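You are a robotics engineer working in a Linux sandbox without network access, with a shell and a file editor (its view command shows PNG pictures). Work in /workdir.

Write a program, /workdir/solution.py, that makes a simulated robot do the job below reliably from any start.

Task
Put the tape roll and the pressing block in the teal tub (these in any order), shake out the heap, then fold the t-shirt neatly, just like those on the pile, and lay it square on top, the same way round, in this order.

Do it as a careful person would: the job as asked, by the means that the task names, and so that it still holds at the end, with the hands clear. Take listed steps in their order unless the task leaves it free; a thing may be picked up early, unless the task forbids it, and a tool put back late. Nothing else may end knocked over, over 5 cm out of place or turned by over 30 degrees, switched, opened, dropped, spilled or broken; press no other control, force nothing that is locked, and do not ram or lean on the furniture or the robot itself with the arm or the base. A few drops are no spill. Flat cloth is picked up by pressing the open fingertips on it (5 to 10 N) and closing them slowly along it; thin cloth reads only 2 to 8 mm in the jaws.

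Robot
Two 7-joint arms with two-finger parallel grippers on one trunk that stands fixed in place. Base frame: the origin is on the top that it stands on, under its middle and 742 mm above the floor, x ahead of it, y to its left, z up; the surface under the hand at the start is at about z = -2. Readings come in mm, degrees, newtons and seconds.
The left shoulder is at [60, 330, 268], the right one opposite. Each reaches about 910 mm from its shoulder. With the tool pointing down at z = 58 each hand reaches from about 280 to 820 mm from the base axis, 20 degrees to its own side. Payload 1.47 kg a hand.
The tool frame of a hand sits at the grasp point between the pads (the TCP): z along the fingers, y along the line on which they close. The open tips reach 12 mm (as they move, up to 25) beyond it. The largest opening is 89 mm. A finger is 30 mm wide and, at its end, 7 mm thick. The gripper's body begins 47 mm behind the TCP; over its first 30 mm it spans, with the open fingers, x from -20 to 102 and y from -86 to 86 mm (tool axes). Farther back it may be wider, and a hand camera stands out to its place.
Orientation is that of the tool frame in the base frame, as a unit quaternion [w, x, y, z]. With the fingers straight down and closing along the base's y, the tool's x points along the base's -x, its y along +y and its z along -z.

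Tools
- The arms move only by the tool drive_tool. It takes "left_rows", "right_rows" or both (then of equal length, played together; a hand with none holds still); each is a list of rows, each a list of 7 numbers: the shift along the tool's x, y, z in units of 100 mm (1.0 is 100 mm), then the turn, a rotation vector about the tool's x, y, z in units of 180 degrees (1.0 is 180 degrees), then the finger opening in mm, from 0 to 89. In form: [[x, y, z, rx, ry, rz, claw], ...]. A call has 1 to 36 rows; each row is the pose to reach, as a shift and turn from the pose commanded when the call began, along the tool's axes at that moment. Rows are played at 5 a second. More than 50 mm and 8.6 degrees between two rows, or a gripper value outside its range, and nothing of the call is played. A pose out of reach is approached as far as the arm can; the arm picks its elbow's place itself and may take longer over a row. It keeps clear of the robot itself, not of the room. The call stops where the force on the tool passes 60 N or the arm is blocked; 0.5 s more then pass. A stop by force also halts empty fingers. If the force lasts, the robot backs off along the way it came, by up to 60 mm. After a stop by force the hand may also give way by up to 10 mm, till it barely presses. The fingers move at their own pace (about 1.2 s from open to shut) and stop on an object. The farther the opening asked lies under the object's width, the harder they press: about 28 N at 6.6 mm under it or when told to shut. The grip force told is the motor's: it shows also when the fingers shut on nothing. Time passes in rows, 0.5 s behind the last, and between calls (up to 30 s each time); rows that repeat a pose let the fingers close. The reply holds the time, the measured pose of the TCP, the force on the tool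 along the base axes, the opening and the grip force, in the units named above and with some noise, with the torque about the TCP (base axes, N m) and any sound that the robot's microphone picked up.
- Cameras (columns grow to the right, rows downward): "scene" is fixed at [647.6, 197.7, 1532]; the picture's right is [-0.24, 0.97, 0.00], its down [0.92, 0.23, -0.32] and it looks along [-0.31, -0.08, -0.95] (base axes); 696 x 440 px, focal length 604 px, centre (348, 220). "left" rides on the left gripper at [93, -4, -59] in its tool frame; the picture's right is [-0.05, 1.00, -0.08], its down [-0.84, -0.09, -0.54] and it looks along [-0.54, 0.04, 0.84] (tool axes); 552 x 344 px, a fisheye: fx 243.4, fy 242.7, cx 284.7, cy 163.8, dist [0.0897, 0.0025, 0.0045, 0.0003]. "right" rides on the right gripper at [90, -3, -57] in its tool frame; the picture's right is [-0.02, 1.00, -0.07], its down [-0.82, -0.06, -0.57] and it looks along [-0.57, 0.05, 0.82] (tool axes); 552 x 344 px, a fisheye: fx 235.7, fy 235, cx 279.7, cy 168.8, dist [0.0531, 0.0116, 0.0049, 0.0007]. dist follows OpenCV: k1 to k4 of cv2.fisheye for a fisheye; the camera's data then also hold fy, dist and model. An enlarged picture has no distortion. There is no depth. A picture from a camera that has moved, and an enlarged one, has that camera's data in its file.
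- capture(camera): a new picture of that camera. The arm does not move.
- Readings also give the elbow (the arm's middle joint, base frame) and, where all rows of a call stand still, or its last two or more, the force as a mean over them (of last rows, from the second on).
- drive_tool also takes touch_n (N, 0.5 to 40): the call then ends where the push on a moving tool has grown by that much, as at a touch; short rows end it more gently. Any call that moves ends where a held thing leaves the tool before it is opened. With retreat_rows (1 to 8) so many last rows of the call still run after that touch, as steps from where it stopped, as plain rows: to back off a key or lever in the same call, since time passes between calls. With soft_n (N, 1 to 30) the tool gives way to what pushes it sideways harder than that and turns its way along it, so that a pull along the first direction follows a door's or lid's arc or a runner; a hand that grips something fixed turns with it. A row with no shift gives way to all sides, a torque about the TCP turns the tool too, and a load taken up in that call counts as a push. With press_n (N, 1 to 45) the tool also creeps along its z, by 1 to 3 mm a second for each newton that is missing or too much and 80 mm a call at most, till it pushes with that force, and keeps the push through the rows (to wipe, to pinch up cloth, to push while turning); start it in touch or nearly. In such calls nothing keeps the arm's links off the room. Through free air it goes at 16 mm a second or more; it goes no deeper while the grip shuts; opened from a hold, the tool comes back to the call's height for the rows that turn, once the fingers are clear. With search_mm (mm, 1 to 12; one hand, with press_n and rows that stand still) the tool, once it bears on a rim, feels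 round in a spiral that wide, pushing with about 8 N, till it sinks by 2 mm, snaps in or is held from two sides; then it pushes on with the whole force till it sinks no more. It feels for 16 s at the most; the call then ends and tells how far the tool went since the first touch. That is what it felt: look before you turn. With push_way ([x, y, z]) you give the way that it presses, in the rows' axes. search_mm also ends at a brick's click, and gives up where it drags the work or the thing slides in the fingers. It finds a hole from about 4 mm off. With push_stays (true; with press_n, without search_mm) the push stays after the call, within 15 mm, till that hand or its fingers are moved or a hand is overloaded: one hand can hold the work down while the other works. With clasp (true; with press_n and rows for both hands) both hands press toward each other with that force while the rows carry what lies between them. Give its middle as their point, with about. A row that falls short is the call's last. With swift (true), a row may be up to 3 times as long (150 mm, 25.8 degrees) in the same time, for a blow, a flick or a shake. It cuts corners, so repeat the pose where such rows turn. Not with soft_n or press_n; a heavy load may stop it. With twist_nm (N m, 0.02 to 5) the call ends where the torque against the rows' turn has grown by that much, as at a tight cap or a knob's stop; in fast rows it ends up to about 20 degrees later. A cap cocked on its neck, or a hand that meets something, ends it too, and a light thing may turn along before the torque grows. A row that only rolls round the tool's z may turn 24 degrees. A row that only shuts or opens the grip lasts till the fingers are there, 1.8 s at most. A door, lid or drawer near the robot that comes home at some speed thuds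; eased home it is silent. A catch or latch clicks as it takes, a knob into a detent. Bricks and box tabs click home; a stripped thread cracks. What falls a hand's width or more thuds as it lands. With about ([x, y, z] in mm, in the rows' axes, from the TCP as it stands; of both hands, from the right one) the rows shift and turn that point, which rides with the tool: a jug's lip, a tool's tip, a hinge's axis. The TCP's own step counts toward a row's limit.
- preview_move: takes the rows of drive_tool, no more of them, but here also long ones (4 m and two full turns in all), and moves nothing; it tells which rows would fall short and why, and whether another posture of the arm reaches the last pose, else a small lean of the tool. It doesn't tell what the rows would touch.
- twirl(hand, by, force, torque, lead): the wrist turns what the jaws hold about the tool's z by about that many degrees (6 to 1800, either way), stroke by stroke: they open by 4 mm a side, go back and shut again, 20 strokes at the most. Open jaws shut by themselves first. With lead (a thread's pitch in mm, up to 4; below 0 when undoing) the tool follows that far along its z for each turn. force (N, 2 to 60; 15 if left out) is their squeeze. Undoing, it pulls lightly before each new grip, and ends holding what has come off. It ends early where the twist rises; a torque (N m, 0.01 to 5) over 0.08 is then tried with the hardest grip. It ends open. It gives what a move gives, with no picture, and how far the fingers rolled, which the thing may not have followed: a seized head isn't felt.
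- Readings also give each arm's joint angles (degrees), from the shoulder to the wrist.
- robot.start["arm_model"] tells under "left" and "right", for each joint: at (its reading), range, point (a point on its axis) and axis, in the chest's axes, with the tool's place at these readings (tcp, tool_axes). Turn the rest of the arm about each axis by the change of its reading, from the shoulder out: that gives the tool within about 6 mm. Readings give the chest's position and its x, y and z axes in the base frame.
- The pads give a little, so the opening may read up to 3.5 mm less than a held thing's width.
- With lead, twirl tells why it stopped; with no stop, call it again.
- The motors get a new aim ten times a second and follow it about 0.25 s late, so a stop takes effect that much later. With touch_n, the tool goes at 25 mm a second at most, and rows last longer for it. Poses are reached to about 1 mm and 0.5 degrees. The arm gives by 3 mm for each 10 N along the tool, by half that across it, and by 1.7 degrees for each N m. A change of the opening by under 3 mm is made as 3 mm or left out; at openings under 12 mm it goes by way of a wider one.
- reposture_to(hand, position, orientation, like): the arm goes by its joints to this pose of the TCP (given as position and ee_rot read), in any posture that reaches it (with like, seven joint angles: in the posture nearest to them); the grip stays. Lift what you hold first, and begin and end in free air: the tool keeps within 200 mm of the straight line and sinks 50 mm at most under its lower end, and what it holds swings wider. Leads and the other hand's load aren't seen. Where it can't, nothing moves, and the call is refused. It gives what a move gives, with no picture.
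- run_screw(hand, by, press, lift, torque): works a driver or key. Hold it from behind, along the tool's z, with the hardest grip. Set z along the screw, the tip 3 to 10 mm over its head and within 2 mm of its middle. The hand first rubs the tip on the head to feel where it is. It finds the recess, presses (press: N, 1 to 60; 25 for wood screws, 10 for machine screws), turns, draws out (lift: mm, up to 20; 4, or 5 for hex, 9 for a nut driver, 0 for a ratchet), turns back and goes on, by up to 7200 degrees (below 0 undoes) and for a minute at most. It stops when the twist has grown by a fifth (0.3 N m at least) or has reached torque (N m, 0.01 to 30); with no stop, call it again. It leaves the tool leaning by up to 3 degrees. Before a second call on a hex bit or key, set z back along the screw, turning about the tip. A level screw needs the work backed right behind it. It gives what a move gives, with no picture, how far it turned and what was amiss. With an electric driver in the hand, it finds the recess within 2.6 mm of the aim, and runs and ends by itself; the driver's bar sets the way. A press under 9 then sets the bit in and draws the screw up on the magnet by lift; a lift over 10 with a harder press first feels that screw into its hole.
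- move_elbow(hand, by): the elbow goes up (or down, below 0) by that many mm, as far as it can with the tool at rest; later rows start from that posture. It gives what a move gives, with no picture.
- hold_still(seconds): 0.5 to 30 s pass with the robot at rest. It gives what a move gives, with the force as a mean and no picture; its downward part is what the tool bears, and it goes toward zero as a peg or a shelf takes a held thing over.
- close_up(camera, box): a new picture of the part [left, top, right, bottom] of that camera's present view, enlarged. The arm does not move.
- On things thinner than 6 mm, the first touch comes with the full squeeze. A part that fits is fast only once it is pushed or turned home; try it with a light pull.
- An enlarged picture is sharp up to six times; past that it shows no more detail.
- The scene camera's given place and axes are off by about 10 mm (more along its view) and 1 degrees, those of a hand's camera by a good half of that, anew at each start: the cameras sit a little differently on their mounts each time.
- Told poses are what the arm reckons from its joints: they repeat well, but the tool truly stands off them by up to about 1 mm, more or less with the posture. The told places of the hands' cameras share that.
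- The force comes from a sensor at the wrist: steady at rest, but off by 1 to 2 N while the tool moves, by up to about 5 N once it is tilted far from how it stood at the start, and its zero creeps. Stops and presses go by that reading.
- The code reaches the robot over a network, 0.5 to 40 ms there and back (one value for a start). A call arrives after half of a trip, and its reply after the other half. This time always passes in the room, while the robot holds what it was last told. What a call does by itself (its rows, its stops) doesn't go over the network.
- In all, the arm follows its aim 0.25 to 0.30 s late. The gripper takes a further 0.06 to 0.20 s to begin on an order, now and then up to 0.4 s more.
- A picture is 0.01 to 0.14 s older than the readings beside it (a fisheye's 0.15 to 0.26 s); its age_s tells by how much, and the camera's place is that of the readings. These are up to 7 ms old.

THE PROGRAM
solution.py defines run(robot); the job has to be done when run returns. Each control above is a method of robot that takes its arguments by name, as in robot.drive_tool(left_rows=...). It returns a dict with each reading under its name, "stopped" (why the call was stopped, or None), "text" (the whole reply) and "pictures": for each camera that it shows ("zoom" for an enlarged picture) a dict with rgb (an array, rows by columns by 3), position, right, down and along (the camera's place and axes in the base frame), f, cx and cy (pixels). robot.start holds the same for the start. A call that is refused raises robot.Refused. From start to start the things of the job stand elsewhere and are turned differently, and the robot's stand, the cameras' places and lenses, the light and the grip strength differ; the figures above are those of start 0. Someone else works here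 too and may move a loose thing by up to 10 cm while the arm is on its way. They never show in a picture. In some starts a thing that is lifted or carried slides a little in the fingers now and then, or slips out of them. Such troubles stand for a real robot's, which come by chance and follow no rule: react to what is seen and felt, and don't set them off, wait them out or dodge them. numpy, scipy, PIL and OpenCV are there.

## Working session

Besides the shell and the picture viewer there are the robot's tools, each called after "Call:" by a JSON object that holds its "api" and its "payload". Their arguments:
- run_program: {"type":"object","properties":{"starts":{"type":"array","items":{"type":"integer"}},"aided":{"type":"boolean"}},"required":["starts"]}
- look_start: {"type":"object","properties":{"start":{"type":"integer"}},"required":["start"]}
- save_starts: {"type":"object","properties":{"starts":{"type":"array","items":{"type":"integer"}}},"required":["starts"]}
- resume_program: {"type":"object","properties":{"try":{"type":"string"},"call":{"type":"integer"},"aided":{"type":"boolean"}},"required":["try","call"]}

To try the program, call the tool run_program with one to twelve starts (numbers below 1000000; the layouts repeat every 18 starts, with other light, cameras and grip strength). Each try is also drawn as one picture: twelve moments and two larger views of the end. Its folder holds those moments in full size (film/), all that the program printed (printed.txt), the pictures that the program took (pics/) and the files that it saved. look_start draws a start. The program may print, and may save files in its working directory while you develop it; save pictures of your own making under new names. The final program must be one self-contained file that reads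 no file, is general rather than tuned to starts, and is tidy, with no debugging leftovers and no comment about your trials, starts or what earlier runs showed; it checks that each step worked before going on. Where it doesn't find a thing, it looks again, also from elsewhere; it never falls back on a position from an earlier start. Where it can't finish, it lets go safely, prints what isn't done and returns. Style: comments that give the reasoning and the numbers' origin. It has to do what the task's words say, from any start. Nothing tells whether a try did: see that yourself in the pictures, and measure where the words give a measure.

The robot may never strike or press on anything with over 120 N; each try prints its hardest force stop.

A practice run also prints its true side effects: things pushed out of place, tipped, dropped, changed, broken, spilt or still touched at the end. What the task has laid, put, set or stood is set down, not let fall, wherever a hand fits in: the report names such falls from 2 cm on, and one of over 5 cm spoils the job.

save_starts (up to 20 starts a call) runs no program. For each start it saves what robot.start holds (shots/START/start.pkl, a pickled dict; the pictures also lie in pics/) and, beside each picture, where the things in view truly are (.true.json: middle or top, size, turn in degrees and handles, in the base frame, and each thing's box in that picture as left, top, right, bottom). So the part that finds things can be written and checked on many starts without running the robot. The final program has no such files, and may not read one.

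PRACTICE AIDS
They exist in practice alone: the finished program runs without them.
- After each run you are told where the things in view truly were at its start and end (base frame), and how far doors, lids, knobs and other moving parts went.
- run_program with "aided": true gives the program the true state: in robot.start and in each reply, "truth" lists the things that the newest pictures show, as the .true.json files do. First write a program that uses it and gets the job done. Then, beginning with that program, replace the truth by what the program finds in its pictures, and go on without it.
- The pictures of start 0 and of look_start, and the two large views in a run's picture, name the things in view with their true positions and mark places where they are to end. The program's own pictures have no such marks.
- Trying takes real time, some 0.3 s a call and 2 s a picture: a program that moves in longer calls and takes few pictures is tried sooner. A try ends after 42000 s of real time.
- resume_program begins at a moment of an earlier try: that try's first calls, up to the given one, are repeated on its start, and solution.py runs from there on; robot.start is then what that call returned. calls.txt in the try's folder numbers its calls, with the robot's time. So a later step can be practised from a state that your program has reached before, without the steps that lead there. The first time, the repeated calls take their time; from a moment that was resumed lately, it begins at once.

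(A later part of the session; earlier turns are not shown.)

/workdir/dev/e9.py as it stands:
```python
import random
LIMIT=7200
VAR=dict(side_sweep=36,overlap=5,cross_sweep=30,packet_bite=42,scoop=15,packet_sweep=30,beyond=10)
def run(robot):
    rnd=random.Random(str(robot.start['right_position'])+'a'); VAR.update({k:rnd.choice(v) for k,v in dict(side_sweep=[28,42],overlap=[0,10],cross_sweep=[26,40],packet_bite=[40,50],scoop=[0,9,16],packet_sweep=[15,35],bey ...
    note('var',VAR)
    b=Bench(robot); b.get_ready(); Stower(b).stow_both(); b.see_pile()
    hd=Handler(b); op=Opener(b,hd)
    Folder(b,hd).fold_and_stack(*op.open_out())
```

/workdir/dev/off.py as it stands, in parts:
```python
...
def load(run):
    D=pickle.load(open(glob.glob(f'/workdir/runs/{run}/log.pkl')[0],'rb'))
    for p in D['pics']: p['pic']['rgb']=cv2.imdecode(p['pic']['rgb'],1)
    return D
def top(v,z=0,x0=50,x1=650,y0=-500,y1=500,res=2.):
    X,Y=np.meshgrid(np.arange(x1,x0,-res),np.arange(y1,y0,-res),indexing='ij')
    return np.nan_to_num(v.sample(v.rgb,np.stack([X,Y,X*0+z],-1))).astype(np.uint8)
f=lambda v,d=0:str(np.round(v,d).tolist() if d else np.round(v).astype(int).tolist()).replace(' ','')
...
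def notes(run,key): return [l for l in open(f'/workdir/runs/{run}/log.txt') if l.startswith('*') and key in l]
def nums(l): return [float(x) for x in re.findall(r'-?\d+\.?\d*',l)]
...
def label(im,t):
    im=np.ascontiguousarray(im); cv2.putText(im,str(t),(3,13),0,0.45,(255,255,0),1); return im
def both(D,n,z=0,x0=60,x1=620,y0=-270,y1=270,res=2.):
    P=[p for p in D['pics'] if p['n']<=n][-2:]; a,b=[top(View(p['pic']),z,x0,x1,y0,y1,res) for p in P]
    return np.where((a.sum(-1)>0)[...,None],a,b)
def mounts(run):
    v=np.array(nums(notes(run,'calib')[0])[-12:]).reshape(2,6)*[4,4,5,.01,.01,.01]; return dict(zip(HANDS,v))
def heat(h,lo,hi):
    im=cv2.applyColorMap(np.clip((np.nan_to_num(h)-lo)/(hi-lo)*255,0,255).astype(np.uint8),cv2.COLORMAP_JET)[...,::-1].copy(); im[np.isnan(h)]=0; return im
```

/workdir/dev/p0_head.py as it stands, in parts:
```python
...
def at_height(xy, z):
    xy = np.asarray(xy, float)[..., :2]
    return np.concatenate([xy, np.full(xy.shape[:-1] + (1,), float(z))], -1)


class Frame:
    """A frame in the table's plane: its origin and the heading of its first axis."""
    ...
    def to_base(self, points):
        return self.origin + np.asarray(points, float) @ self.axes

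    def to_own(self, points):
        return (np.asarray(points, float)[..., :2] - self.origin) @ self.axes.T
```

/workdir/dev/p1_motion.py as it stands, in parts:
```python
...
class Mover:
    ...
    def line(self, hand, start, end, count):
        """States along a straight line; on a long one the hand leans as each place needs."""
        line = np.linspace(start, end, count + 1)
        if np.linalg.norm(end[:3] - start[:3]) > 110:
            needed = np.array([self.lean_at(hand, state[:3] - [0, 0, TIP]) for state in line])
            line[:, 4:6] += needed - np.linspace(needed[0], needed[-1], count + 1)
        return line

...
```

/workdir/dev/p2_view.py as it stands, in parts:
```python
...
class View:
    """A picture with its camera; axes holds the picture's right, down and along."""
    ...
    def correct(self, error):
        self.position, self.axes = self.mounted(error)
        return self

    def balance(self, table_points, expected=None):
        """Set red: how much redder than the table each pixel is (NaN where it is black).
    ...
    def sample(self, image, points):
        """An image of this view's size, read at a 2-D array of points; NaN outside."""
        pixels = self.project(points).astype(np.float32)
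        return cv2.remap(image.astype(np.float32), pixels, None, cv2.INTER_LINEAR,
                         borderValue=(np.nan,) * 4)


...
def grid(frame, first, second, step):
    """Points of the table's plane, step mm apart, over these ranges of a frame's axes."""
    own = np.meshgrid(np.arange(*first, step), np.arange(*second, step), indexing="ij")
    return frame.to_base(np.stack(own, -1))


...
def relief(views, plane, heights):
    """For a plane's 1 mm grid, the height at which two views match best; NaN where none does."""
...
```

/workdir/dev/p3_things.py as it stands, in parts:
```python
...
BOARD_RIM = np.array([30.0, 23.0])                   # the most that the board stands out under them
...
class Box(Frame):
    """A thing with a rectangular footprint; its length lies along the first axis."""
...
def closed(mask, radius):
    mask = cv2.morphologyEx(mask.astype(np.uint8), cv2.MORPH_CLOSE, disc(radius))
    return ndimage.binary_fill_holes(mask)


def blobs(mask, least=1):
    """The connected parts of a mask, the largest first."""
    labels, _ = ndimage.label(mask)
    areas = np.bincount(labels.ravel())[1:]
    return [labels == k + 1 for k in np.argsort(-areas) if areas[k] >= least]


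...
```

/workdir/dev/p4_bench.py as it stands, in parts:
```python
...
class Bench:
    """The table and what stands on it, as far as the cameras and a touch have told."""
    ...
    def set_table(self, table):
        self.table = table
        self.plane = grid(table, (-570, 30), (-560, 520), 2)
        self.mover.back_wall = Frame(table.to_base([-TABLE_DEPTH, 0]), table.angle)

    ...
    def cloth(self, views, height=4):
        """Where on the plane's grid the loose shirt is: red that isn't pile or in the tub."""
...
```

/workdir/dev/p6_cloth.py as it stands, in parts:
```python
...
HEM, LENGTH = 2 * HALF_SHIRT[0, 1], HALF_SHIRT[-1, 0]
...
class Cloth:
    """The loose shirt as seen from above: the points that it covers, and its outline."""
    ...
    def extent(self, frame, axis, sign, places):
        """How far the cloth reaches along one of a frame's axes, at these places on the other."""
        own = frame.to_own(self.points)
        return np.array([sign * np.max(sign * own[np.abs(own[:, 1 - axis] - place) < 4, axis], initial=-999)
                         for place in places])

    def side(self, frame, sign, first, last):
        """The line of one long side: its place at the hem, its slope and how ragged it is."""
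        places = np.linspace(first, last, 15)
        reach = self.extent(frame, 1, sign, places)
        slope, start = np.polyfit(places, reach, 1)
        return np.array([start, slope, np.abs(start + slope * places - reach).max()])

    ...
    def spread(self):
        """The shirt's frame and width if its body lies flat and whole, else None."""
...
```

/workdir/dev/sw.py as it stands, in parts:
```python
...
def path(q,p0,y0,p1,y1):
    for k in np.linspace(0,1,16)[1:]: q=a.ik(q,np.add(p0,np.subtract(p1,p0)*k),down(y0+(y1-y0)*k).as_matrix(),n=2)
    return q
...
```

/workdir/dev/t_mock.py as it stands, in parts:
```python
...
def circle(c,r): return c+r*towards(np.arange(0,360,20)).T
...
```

```bash
cd /workdir; mkdir -p dev/old/b014; cp dev/p?_*.py dev/e9.py dev/old/b014/; cat > solution.py <<'E'
import time
def run(robot):
    print(time.strftime('%H:%M:%S'), robot.start['time'], list(robot.start))
E
head -3 runs/014_start30/calls.txt | cut -c1-200; sed -n '60p;226,231p' runs/014_start30/calls.txt | cut -c1-150; grep -E '#(60|22[5-9]) ' runs/014_start30/log.txt | cut -c1-180
```

```text
1 1.4 s drive_tool
2 2.6 s reposture_to
3 9.4 s reposture_to
60 111.4 s drive_tool
226 502.6 s drive_tool
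227 508.1 s drive_tool
228 510.5 s drive_tool
229 512.9 s drive_tool
230 513.0 s close_up
231 514.4 s drive_tool
  #60 111.4|131 drive<reach l[427,340,251]F0,0,0 w88.4 r[550,-132,131]F0,0,0 w88.8   T 313,25,-2 338,-15,-2 336,-130,-2 264,34,-2 n335,-82,26 o0.18 h96
  #225 500.3|5433 drive<pinch l[551,45,34]F0,0,0 w50.0 r[551,-93,35]F0,0,0 w49.6   T 141,-36,12 146,17,9 489,-61,13 503,-38,15 n571,-29,-2 o0.5 h28
  #226 502.6|5508 drive<pinch l[528,44,25]F1,-1,7 w6.3 r[529,-92,26]F2,0,6 w6.7   T 142,-39,12 147,17,9 490,-62,12 504,-41,18 n547,-30,-1 o0.47 h28
* #226 pinch {'left': 6.3, 'right': 6.7}
  #227 508.1|5718 drive<carry l[293,54,37]F0,0,3 w6.1 r[283,-86,39]F1,0,5 w4.4   T 230,-43,11 238,19,12 316,-52,12 370,-108,10 n304,-22,19 o0.25 h36
  #228 510.5|5806 drive<release l[240,56,85]F0,0,0 w30.0 r[229,-84,87]F0,0,0 w28.3   T 208,-38,11 211,15,10 295,-50,16 349,-106,10 n258,-21,29 o0.25 h52
  #229 512.9|5838 drive<travel l[297,257,348]F-1,0,0 w88.8 r[427,-341,249]F0,0,0 w28.3   T 208,-38,11 211,15,10 295,-50,16 349,-106,10 n259,-21,27 o0.25 h52
```

Call:
{"api": "resume_program", "payload": {"try": "014_start30", "call": 40}}

```text
start 30: the program ran to its end; ended at 72 s after 0 calls; force stops 0; side effects: clapper is still touched; picture: runs/015_start30/film.png
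truly, at the start (base frame, mm): tape roll middle [551.0, -131.0, 7.0], turned -83.0 degrees; teal tub top [436.0, -331.0, 1.0], turned 99.0 degrees; pressing block middle [495.0, 33.0, 15.0], turned -58.0 degrees; orange t-shirt middle [333.0, -33.0, 30.0], its own corners (two of the hem, then the upper outer ends) [[313.0, 25.0, -2.0], [338.0, -15.0, -2.0], [336.0, -130.0, -2.0], [264.0, 34.0, -2.0]], the middle of its top edge [335.0, -82.0, 26.0], 18% lying open; folded orange t-shirt middle [345.0, 318.0, 34.0]; folded orange t-shirt middle [342.0, 310.0, 14.0]; shirt board middle [342.0, 311.0, 1.0], turned 114.0 degrees; shirt basket middle [126.0, 581.0, 26.0], turned 4.0 degrees; teal tub middle [436.0, -331.0, 16.0], turned 99.0 degrees
truly, at the end (base frame, mm): tape roll middle [551.0, -131.0, 7.0], turned -83.0 degrees; teal tub top [436.0, -331.0, 1.0], turned 99.0 degrees; pressing block middle [494.0, 33.0, 15.0], turned -59.0 degrees; orange t-shirt middle [333.0, -33.0, 30.0], its own corners (two of the hem, then the upper outer ends) [[313.0, 25.0, -2.0], [338.0, -15.0, -2.0], [336.0, -130.0, -2.0], [264.0, 34.0, -2.0]], the middle of its top edge [335.0, -82.0, 26.0], 18% lying open; folded orange t-shirt middle [345.0, 318.0, 34.0]; folded orange t-shirt middle [342.0, 310.0, 14.0]; shirt board middle [342.0, 311.0, 1.0], turned 114.0 degrees; teal tub middle [436.0, -331.0, 16.0], turned 99.0 degrees
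06:30:01 72.3 ['stopped', 'text', 'time', 'left_position', 'left_ee_rot', 'left_contact_force', 'left_mean force', 'left_ft_torque', 'left_gripper_width', 'left_grasp_force', 'left_joint angles', 'left_elbow', 'right_position', 'right_ee_rot', 'right_contact_force', 'right_mean force', 'right_ft_torque', 'right_gripper_width', 'right_grasp_force', 'right_joint angles', 'right_elbow', "right joints allow a turn about the tool's z of", 'chest position', 'chest axes', 'pictures', 'arm_model']
```

Call:
{"api": "resume_program", "payload": {"try": "014_start32", "call": 40}}

```text
start 32: the program ran to its end; ended at 69 s after 0 calls; force stops 0; side effects: clapper is still touched; picture: runs/016_start32/film.png
truly, at the start (base frame, mm): tape roll middle [422.0, -203.0, 5.0], turned -93.0 degrees; teal tub top [343.0, -346.0, 0.0], turned 91.0 degrees; pressing block middle [417.0, -55.0, 13.0], turned -103.0 degrees; orange t-shirt middle [251.0, -26.0, 26.0], its own corners (two of the hem, then the upper outer ends) [[175.0, -54.0, -3.0], [257.0, -62.0, -3.0], [223.0, -103.0, 49.0], [188.0, 38.0, -3.0]], the middle of its top edge [355.0, -58.0, -1.0], 20% lying open; folded orange t-shirt middle [312.0, 277.0, 34.0]; folded orange t-shirt middle [309.0, 269.0, 14.0]; shirt board middle [309.0, 270.0, 0.0], turned 105.0 degrees; teal tub middle [343.0, -346.0, 16.0], turned 91.0 degrees
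truly, at the end (base frame, mm): tape roll middle [422.0, -203.0, 5.0], turned -93.0 degrees; teal tub top [343.0, -346.0, 0.0], turned 91.0 degrees; pressing block middle [417.0, -55.0, 13.0], turned -103.0 degrees; orange t-shirt middle [251.0, -26.0, 26.0], its own corners (two of the hem, then the upper outer ends) [[175.0, -54.0, -3.0], [257.0, -62.0, -3.0], [223.0, -103.0, 49.0], [188.0, 38.0, -3.0]], the middle of its top edge [355.0, -58.0, -1.0], 20% lying open; folded orange t-shirt middle [312.0, 277.0, 34.0]; folded orange t-shirt middle [309.0, 269.0, 14.0]; shirt board middle [309.0, 270.0, 0.0], turned 105.0 degrees; teal tub middle [343.0, -346.0, 16.0], turned 91.0 degrees; shirt basket middle [88.0, 572.0, 22.0], turned -4.0 degrees
06:37:52 68.6 ['stopped', 'text', 'time', 'left_position', 'left_ee_rot', 'left_contact_force', 'left_mean force', 'left_ft_torque', 'left_gripper_width', 'left_grasp_force', 'left_joint angles', 'left_elbow', 'right_position', 'right_ee_rot', 'right_contact_force', 'right_mean force', 'right_ft_torque', 'right_gripper_width', 'right_grasp_force', 'right_joint angles', 'right_elbow', "right joints allow a turn about the tool's z of", 'chest position', 'chest axes', 'pictures', 'arm_model']
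```

```bash
cd /workdir/dev; cat > /tmp/t.py <<'E'
import sys; sys.path.insert(0,'/workdir/dev')
from off import *
ims=[]
for s in (23,25,28,29,30,32,33,34,38):
    run=f'014_start{s}'; D=load(run); tr=D['calls'][-1][3]['truth']; M=mounts(run)
    sh=[t for t in tr if t['name']=='orange t-shirt'][0]; fs=[t for t in tr if t['name'].startswith('folded')]
    p=nums(notes(run,' pile ')[-1]); P=Box(p[1:3],p[3],p[4:6],46); lev=nums(notes(run,'level')[0])[1]
    v=eval(notes(run,'var')[0].split('var')[1])
    print(s,[v[k] for k in ('packet_bite','scoop','packet_sweep','beyond')],'shirt',f(P.to_own(sh['corners'])),'neck',f(P.to_own(sh['neck'])),'pile',f(P.to_own(fs[0]['corners'])),f(P.to_own(fs[0]['centre'])))
    V=[View(q['pic']).correct(M['left']) for q in D['pics'][-2:]]
    plane=grid(P,(-150,150),(-130,130),1.)[::-1,::-1]
    h=relief(V,plane,lev+np.arange(0,110,2.))-lev
    hh=ndimage.median_filter(np.nan_to_num(h,nan=62),9)
    im=np.nan_to_num(V[1].sample(V[1].rgb,np.dstack([plane,hh*0+62+lev]))).astype(np.uint8); H=heat(h,40,100)
    for i in (im,H): cv2.rectangle(i,(130-92,150-107),(130+92,150+107),(255,255,255),1)
    ims.append(np.hstack([label(im,s),H]))
cv2.imwrite('/tmp/a.png',np.vstack([np.hstack(ims[i:i+3]) for i in (0,3,6)])[...,::-1])
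E
python3 /tmp/t.py; ls ../runs/014_start25/film
```

```text
23 [50, 0, 15, 0] shirt [[98,105],[-88,77],[-80,-77],[117,-81]] neck [-84,-6] pile [[114,74],[-89,98],[-91,-89],[113,-65]] [-1,3]
25 [40, 0, 35, 20] shirt [[105,-87],[103,87],[-89,89],[-87,-90]] neck [-97,3] pile [[113,-67],[113,72],[-91,94],[-90,-92]] [-2,1]
28 [40, 16, 15, 20] shirt [[89,101],[-84,80],[-78,-69],[99,-76]] neck [-36,-7] pile [[113,72],[-89,95],[-91,-90],[112,-67]] [-2,2]
29 [50, 16, 15, 20] shirt [[92,-79],[96,85],[-100,83],[-98,-74]] neck [-95,-5] pile [[113,-65],[113,74],[-91,95],[-90,-90]] [-2,3]
30 [40, 16, 35, 20] shirt [[94,-91],[95,93],[-93,87],[-95,-85]] neck [-71,2] pile [[111,-68],[112,71],[-91,94],[-92,-92]] [-3,1]
32 [50, 16, 35, 0] shirt [[92,-98],[87,90],[-107,75],[-101,-81]] neck [-96,-9] pile [[113,-69],[114,72],[-89,95],[-90,-91]] [-1,1]
33 [50, 0, 35, 0] shirt [[109,-93],[109,85],[-88,84],[-86,-88]] neck [-83,1] pile [[113,-67],[113,72],[-90,96],[-90,-92]] [-2,1]
34 [40, 16, 15, 0] shirt [[102,-93],[94,96],[-94,88],[-88,-95]] neck [-95,-26] pile [[111,-67],[112,73],[-91,96],[-91,-91]] [-2,2]
38 [40, 16, 35, 0] shirt [[84,-105],[104,77],[-109,77],[-98,-72]] neck [-82,1] pile [[109,-68],[112,71],[-91,95],[-93,-91]] [-4,1]
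00_0s.png
01_27s.png
02_53s.png
03_77s.png
04_104s.png
05_137s.png
06_188s.png
07_242s.png
08_303s.png
09_384s.png
10_481s.png
11_577s.png
```

View /tmp/a.png

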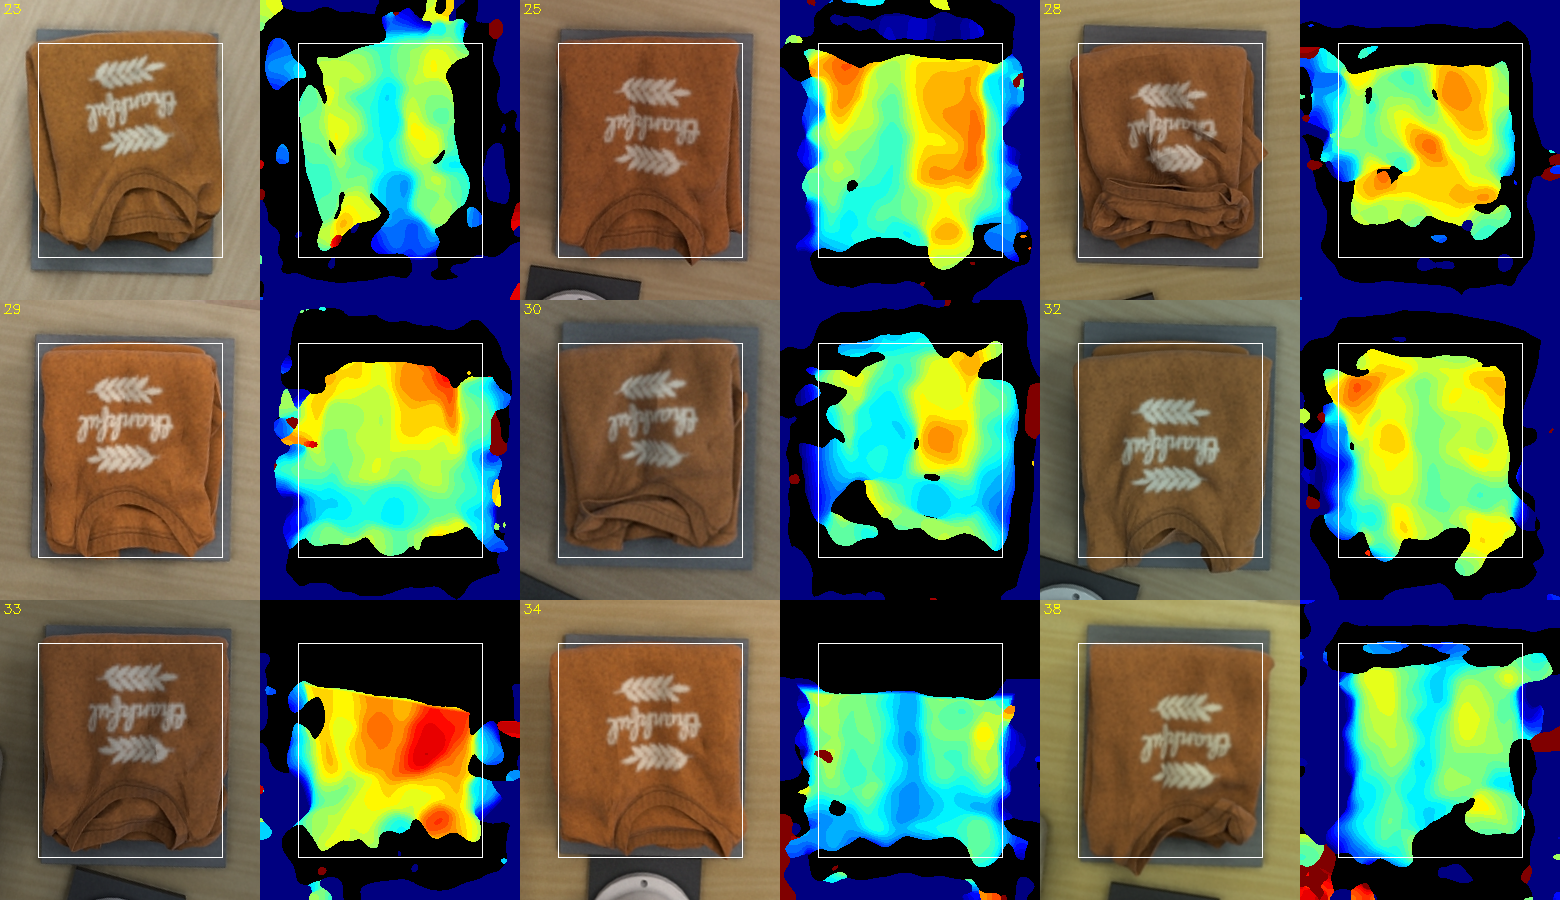

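View /workdir/runs/014_start33/film.png

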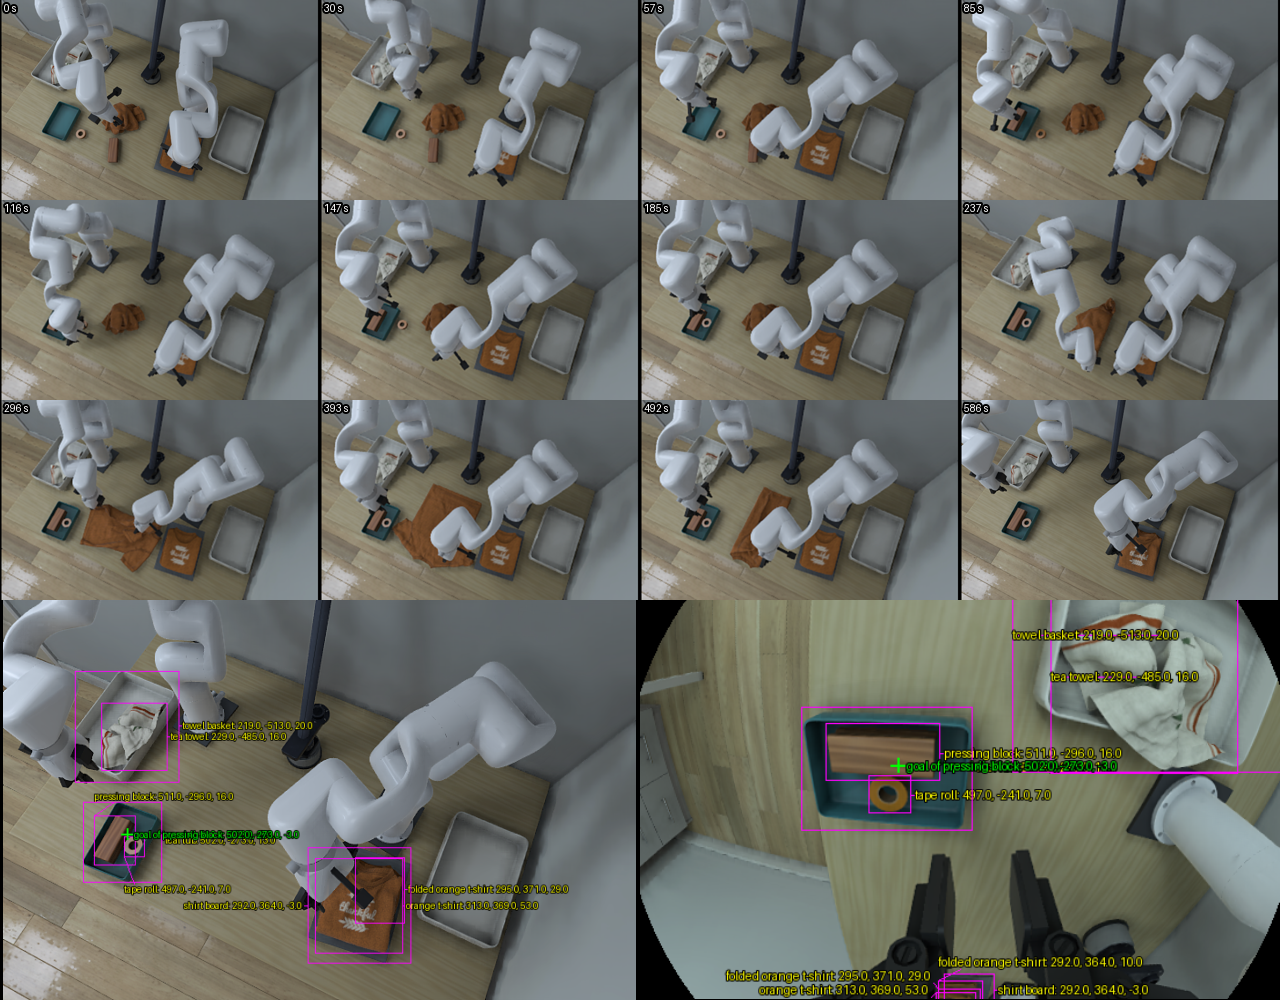

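```bash
cd /workdir/dev; ls old/b014; cat > /tmp/t.py <<'E'
import sys; sys.path.insert(0,'/workdir/dev')
from off import *
run='014_start35'; D=load(run); ims=[]
for l in notes(run,'lowest')+notes(run,'STAGE 0'):
    n=int(nums(l)[0]); ims.append(label(both(D,n,5,100,700,-330,270,2.),f'{n}'))
for p in D['pics']:
    if 180<p['n']<186: ims.append(label(top(View(p['pic']),5,100,700,-330,270,2.),p['n']))
ims=ims[:10]; ims+=[ims[0]*0]*(10-len(ims))
cv2.imwrite('/tmp/a.png',np.vstack([np.hstack(ims[i:i+5]) for i in (0,5)])[...,::-1])
for s in (19,21,23,25,28,29,30,32,33,34,35,38):
    r=f'014_start{s}'; print(s,' '.join(('L%d,%d'%tuple(nums(l)[3:5]) if 'lowest' in l else 's%d'%nums(l)[1]) for l in open(f'/workdir/runs/{r}/log.txt') if l.startswith('*') and ('lowest' in l or ' stretch ' in l)))
E
python3 /tmp/t.py
```

```text
e9.py
p0_head.py
p1_motion.py
p2_view.py
p3_things.py
p4_bench.py
p5_tub.py
p6_cloth.py
p7_open.py
p8_fold.py
19 s426 L-30,-150 s496 L-26,113 s362 s406 s444 s457
21 s432 s459 L-68,58 s400
23 s485 L-34,95 s418 s438
25 s396 s411 L-118,149 s444 L-80,-135 s428
28 s493 L-26,112 s467
29 s518 L-50,-155 s479
30 s461 s481 s501 L-40,-132 s468 s478
32 s452 L-122,0 s327
33 s424 L-82,-96 s392 L-36,173 s462 L-28,-94 s456
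34 s374 s403 L-36,134 s478 L-76,-145 s443
35 s441 L-84,-89 s416 s428 L-52,-125 s433 s449 L-116,-95 s409 s417 s431 L-28,160 s508 L-32,-123 s479
38 s490 s521 L-54,-100 s469
```

View /tmp/a.png

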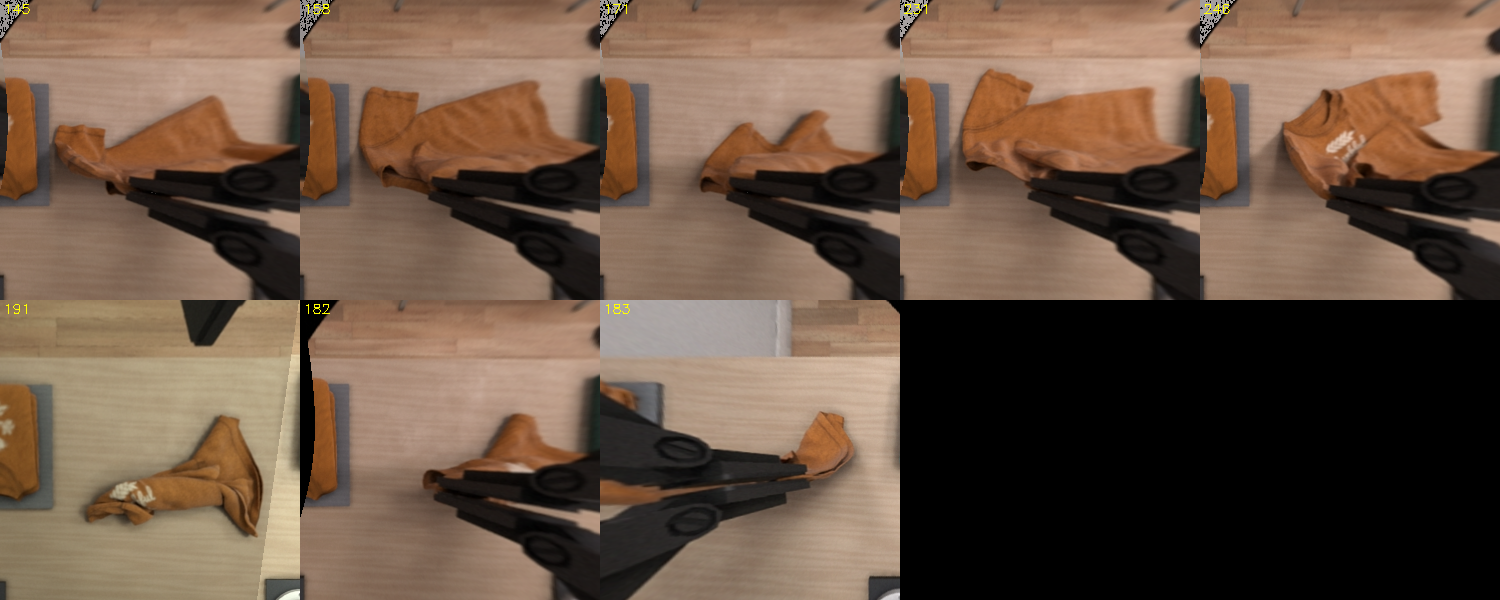

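```bash
cd /workdir/dev; grep -h 'STAGE' ../runs/013_start19/log.txt | cut -c1-120; for r in ../runs/013_start*; do echo -n "$(basename $r): "; grep -c 'STAGE packet' $r/log.txt; done | tr '\n' ' '; cat >> off.py <<'E'
def real_bench(run):
    b=Bench.__new__(Bench); b.mover=type('M',(),{})(); e=nums(notes(run,' edge ')[0]); b.set_table(Frame(e[1:3],e[3])); b.level=nums(notes(run,'level')[0])[1]
    t=nums([l for l in notes(run,' tub [')][-1]); b.tub=Box(t[1:3],t[3],t[4:6],41); p=nums(notes(run,' pile [')[0]); b.pile=Box(p[1:3],p[3],p[4:6],46); b.mounts=mounts(run)
    b.board=Box(b.pile.origin,b.pile.angle,b.pile.size+2*BOARD_RIM,0)
    return b
def views_at(b,D,n):
    P=[p for p in D['pics'] if p['n']<=n][-2:]; wood=at_height(grid(b.table,(-600,-10),(-450,450),8),b.level); out=[]
    for p in P:
        first=[q for q in D['pics'] if q['cam']==p['cam'] and q['pic']['rgb'].shape==p['pic']['rgb'].shape][0]
        out.append(View(p['pic']).correct(b.mounts[p['cam']]).balance(wood,View(first['pic']).balance(wood).wood))
    return out,P[-1]['things'].get('orange t-shirt')
E
cat > /tmp/t.py <<'E'
import sys; sys.path.insert(0,'/workdir/dev')
from off import *
S={}
for r in sorted(glob.glob('/workdir/runs/01[34]_start*')):
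    run=os.path.basename(r)
    try: D=load(run); b=real_bench(run)
    except Exception as e: print(run,e); continue
    st=notes(run,'STAGE'); S[run]={}
    for k,L in dict(flat=[l for l in st if 'True False' in l][-1:],first=notes(run,'STAGE first'),strip=notes(run,'STAGE strip'),packet=notes(run,'STAGE packet')).items():
        if L:
            n=int(nums(L[0])[0]); V,t=views_at(b,D,n); S[run][k]=([{kk:vv for kk,vv in v.__dict__.items() if kk not in('log','red')} for v in V],t,nums(L[0]))
pickle.dump(S,open('/tmp/S.pkl','wb')); print({k:list(v) for k,v in S.items() if k<'014'})
E
python3 /tmp/t.py
```

```text
013_start18: 0 013_start20: 0 013_start21: 1 013_start22: 1 013_start24: 1 013_start25: 1 013_start26: 0 013_start27: 0 013_start28: 0 013_start30: 1 013_start31: 1 013_start32: 0 013_start20 list index out of range
013_start28 list index out of range
013_start32 list index out of range
{'013_start18': ['flat', 'first', 'strip'], '013_start21': ['flat', 'first', 'strip', 'packet'], '013_start22': ['flat', 'first', 'strip', 'packet'], '013_start24': ['flat', 'first', 'strip', 'packet'], '013_start25': ['flat', 'first', 'strip', 'packet'], '013_start26': ['flat', 'first'], '013_start27': ['flat', 'first', 'strip'], '013_start30': ['flat', 'first', 'strip', 'packet'], '013_start31': ['flat', 'first', 'strip', 'packet']}grep: ../runs/013_start19/log.txt: No such file or directory
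```

```bash
cd /workdir/dev; cat >> off.py <<'E'
def stage(run,k,D=None,i=0):
    st=notes(run,'STAGE'); L=[l for l in st if 'True False' in l][-1:] if k=='flat' else notes(run,'STAGE '+k)
    if len(L)<=i: return None
    D=D or load(run); b=real_bench(run); V,t=views_at(b,D,int(nums(L[i])[0])); return b,V,t,nums(L[i])
def runs_of(pat): return [os.path.basename(r) for r in sorted(glob.glob(f'/workdir/runs/{pat}_start*')) if os.path.exists(r+'/log.pkl')]
def sheet(ims,n,fn='/tmp/a.png'):
    ims=list(ims); ims+=[ims[0]*0]*(-len(ims)%n); cv2.imwrite(fn,np.vstack([np.hstack(ims[i:i+n]) for i in range(0,len(ims),n)])[...,::-1])
def shot(v,plane,z): return np.ascontiguousarray(np.nan_to_num(v.sample(v.rgb,at_height(plane,z))).astype(np.uint8))
E
cat > /tmp/t.py <<'E'
import sys; sys.path.insert(0,'/workdir/dev')
from off import *
ims=[]
for run in runs_of('01[34]'):
    s=stage(run,'packet')
    if not s: continue
    b,V,t,n=s; m=blobs(b.cloth(V,25),400)[0]; white=closed(m,2)&~m; P=Frame(b.plane[white].mean(0),n[3])
    plane=grid(P,(-150,110),(-120,120),1.)[::-1,::-1]
    h=relief(V,plane,b.level+np.arange(0,70,2.))-b.level
    im=shot(V[0],plane,b.level+22); cv2.circle(im,(120,110),2,(0,0,255),-1)
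    for d in (60,110): cv2.line(im,(0,110+d),(8,110+d),(255,255,255),1)
    ims.append(np.hstack([label(im,f"{run[:3]}/{run[-2:]} h{t['top_z']-b.level:.0f} n{f(P.to_own(t['neck']))}"),heat(h,0,55)]))
sheet(ims,4)
E
python3 /tmp/t.py
```

```text
(no output)
```

View /tmp/a.png

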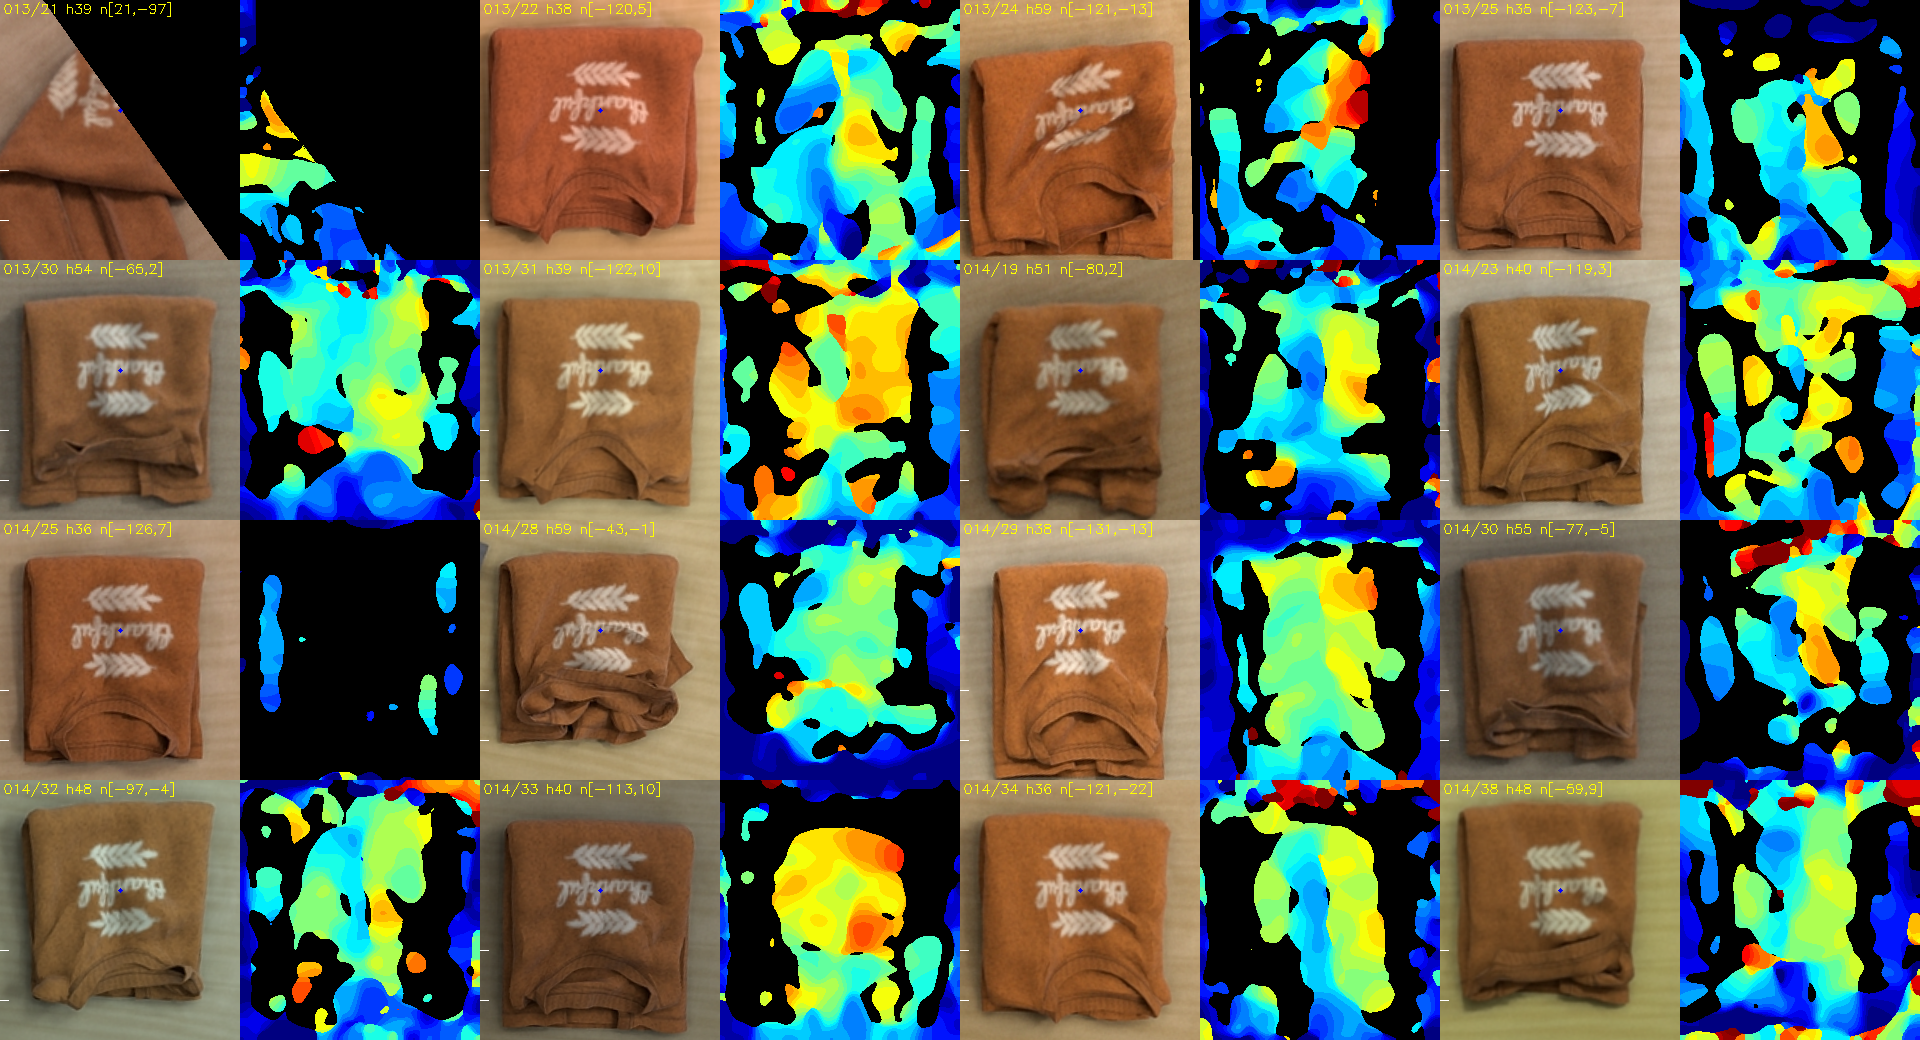

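```bash
cd /workdir/dev; cat > /tmp/t.py <<'E'
import sys; sys.path.insert(0,'/workdir/dev')
from off import *
def find_collar(views, packet, z):
    """Where the front collar's arch shows on a packet, in its frame, and how clearly (up to 1)."""
    plane = grid(packet, (-170, 0), (-110, 110), 1.0)
    grain = 0
    for view in views:
        grey = view.sample(view.log[..., 0], at_height(plane, z))
        slope = sum(way * ndimage.gaussian_filter(grey, 1.2, order) for way, order in ((1, (1, 0)), (1j, (0, 1))))
        squared = np.nan_to_num(slope) ** 2
        grain = grain + ndimage.gaussian_filter(squared, 2.5) / (ndimage.gaussian_filter(abs(squared), 2.5) + EPS ** 2) / len(views)
    offsets = np.add.outer(np.arange(-72, 73), 1j * np.arange(-72, 73))
    parts = []
    for middle in MID:
        sector = (abs(abs(offsets) - R) < W) & (abs(np.angle(offsets, deg=True) - middle) < 16)
        wanted = sector * np.exp(2j * np.angle(offsets)) / sector.sum()
        parts.append(cv2.filter2D(grain.real, -1, wanted.real) + cv2.filter2D(grain.imag, -1, wanted.imag))
    score = np.min(parts, 0)[:90, 70:-70]
    at = np.unravel_index(score.argmax(), score.shape)
    return packet.to_own(plane[at[0], at[1] + 70]), score.max()
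EPS=0.008; R=54; W=12; MID=(-52,0,52)
ims=[]
def show(run,V,P,z,t):
    c,s=find_collar(V,P,z); plane=grid(P,(-150,20),(-120,120),1.)[::-1,::-1]; im=shot(V[0],plane,z)
    cv2.circle(im,(int(120-c[1]),int(20-c[0])),R,(0,255,255),1)
    ims.append(label(im,f"{run[2]}/{run[-2:]} {s:.2f} {f(c)} n{f(P.to_own(t['neck']))}"))
for run in runs_of('01[34]'):
    s=stage(run,'packet')
    if not s or run=='013_start21': continue
    b,V,t,n=s; P=Frame(Frame(n[1:3],n[3]).to_base([n[-1]/2,0]),n[3]); show(run,V,P,b.level+20,t)
for run in runs_of('014'):
    if notes(run,'stacked'):
        D=load(run); b=real_bench(run); V,t=views_at(b,D,9999); show(run,V,b.pile,b.level+66,t)
sheet(ims,6)
E
python3 /tmp/t.py
```

```text
(no output)
```

View /tmp/a.png

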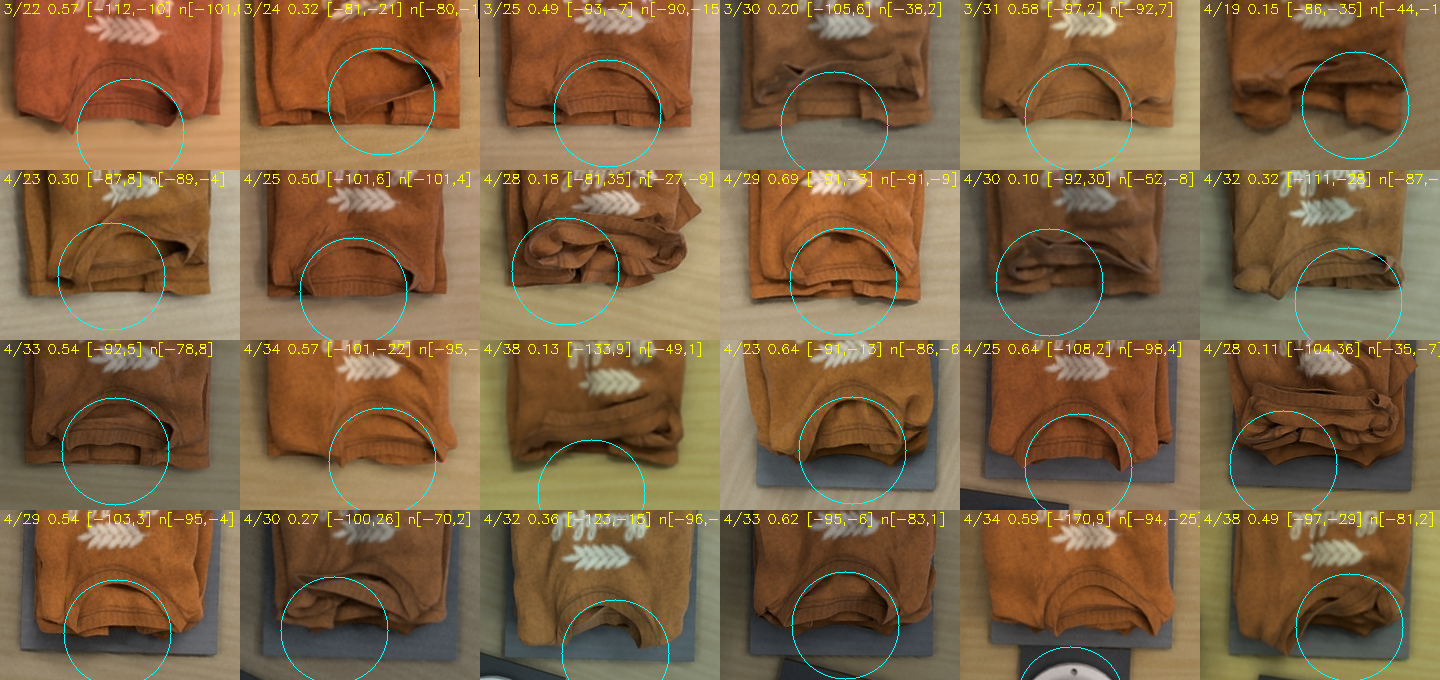

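```bash
cd /workdir/dev; cat > /tmp/t.py <<'E'
import sys; sys.path.insert(0,'/workdir/dev')
from off import *
def neck(cloth, frame):
    shifts, apart = np.arange(-36, 37, 2), np.arange(6, 130, 4)
    far = dict(zip(range(-170,171,2), cloth.extent(frame, 0, 1, range(-170,171,2))))
    costs=[]
    for s in shifts:
        skew = np.array([far[s+d]-far[s-d] for d in apart]); skew=np.clip(skew,-60,60)
        costs.append(np.abs(skew - apart*(skew@apart)/(apart@apart)).mean() + 0.04*abs(s))
    return shifts[np.argmin(costs)], min(costs)
for run in runs_of('01[34]'):
    try: s=stage(run,'flat')
    except Exception: continue
    if not s: continue
    b,V,t,n=s; c=Cloth(b,V); fr,w=c.spread(); k=neck(c,fr)
    over=b.table.to_own(fr.to_base([[LENGTH,75],[LENGTH,-75]]))[:,0]
    st=stage(run,'strip'); sn=''
    if st:
        c2=Cloth(b,st[1],8); l,r=(c2.side(fr,sg,30,360) for sg in(1,-1)); f2,L=c2.squared(fr,(l+r)/2); sn=f"strip L{f(c2.extent(fr,1,1,[30,200,300,380]))} R{f(c2.extent(fr,1,-1,[30,200,300,380]))} neck {f(fr.to_own(st[2]['neck']))} len {L:.0f} ends {f(c2.extent(f2,0,1,[70,-70]))}"
    print(run[2:3],run[-2:],'w',round(w),'neck',k[0],round(k[1],1),'true',f(fr.to_own(t['neck'])),'hem',f(fr.to_own(t['own_corners'][:2])),'over',f(over),sn)
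E
python3 /tmp/t.py
```

```text
3 18 w 320 neck 0 1.7 true [429,1] hem [[1,-159],[9,152]] over [11,-8] strip L[93,101,103,106] R[-95,-86,-82,-83] neck [427,19] len 437 ends [428,421]
3 21 w 321 neck -6 1.5 true [429,-1] hem [[9,-154],[2,156]] over [-34,-69] strip L[89,98,103,109] R[-82,-72,-65,-64] neck [428,23] len 435 ends [421,425]Traceback (most recent call last):
  File "/tmp/t.py", line 15, in <module>
    b,V,t,n=s; c=Cloth(b,V); fr,w=c.spread(); k=neck(c,fr)
                             ^^^^
TypeError: cannot unpack non-iterable NoneType object
```

```bash
cd /workdir/dev; sed -i 's/c=Cloth(b,V); fr,w=c.spread(); k=neck(c,fr)/c=Cloth(b,V)\n    if not c.spread(): print(run,"not spread"); continue\n    fr,w=c.spread(); k=neck(c,fr)/' /tmp/t.py; python3 /tmp/t.py
```

```text
3 18 w 320 neck 0 1.7 true [429,1] hem [[1,-159],[9,152]] over [11,-8] strip L[93,101,103,106] R[-95,-86,-82,-83] neck [427,19] len 437 ends [428,421]
3 21 w 321 neck -6 1.5 true [429,-1] hem [[9,-154],[2,156]] over [-34,-69] strip L[89,98,103,109] R[-82,-72,-65,-64] neck [428,23] len 435 ends [421,425]
013_start22 not spread
3 24 w 317 neck -6 1.2 true [432,-4] hem [[5,-161],[8,153]] over [-31,-52] strip L[101,100,100,103] R[-101,-94,-87,-82] neck [434,-4] len 437 ends [419,432]
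3 25 w 319 neck -2 1.2 true [428,-2] hem [[2,-161],[1,156]] over [-6,-16] strip L[97,101,102,106] R[-86,-84,-81,-79] neck [426,2] len 436 ends [422,429]
3 26 w 320 neck 2 1.5 true [428,2] hem [[6,-161],[5,149]] over [-31,-75] 
3 27 w 319 neck 0 1.1 true [420,0] hem [[-1,-163],[8,143]] over [-17,-20] strip L[76,98,102,97] R[-90,-86,-82,-81] neck [419,6] len 433 ends [422,421]
3 30 w 315 neck -2 1.7 true [421,-2] hem [[-2,-159],[-4,146]] over [-26,-31] strip L[92,93,94,93] R[-96,-93,-92,-90] neck [420,3] len 433 ends [420,423]
3 31 w 320 neck 4 1.2 true [426,3] hem [[0,-160],[2,153]] over [-14,-25] strip L[103,104,107,107] R[-94,-85,-86,-92] neck [425,10] len 434 ends [423,419]
4 19 w 314 neck -2 0.8 true [412,-4] hem [[8,-156],[-7,148]] over [3,-43] strip L[81,78,86,91] R[-96,-95,-91,-87] neck [409,0] len 422 ends [413,406]
4 21 w 315 neck -2 1.2 true [429,-1] hem [[12,-151],[-2,153]] over [-39,-79] strip L[84,91,94,99] R[-91,-84,-76,-80] neck [427,16] len 435 ends [423,426]
4 23 w 318 neck 0 1.0 true [426,1] hem [[-2,-153],[-1,157]] over [-20,-50] strip L[84,86,94,104] R[-102,-81,-66,-64] neck [424,31] len 430 ends [414,408]
4 25 w 323 neck -2 0.9 true [429,-1] hem [[1,-158],[1,150]] over [5,-12] strip L[91,82,81,81] R[-85,-85,-85,-87] neck [427,-5] len 435 ends [423,425]
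4 28 w 316 neck 0 1.1 true [404,1] hem [[5,-161],[5,150]] over [48,41] strip L[62,88,86,100] R[-73,-73,-62,-56] neck [404,18] len 395 ends [387,392]
4 29 w 315 neck -10 2.0 true [429,-9] hem [[3,-157],[7,153]] over [8,-16] strip L[74,78,82,89] R[-94,-89,-80,-74] neck [427,7] len 442 ends [432,426]
4 30 w 318 neck -10 1.5 true [427,-6] hem [[-3,-156],[-3,154]] over [-18,-31] strip L[85,83,79,76] R[-92,-92,-91,-87] neck [427,-10] len 436 ends [424,428]
4 32 w 315 neck -24 2.1 true [424,-5] hem [[-2,-157],[6,152]] over [25,30] strip L[86,98,105,110] R[-92,-84,-77,-74] neck [423,15] len 419 ends [401,408]
4 33 w 325 neck 0 1.2 true [427,-2] hem [[3,-156],[12,152]] over [-23,-15] strip L[91,89,88,86] R[-92,-90,-91,-90] neck [428,-5] len 437 ends [424,430]
4 34 w 313 neck -4 1.3 true [425,-6] hem [[0,-157],[12,151]] over [-5,-8] strip L[83,98,103,107] R[-87,-88,-85,-80] neck [422,-1] len 431 ends [416,429]
4 38 w 312 neck -30 2.3 true [409,-8] hem [[2,-160],[2,147]] over [37,42] strip L[83,86,87,86] R[-91,-92,-89,-86] neck [407,-3] len 410 ends [409,403]
```

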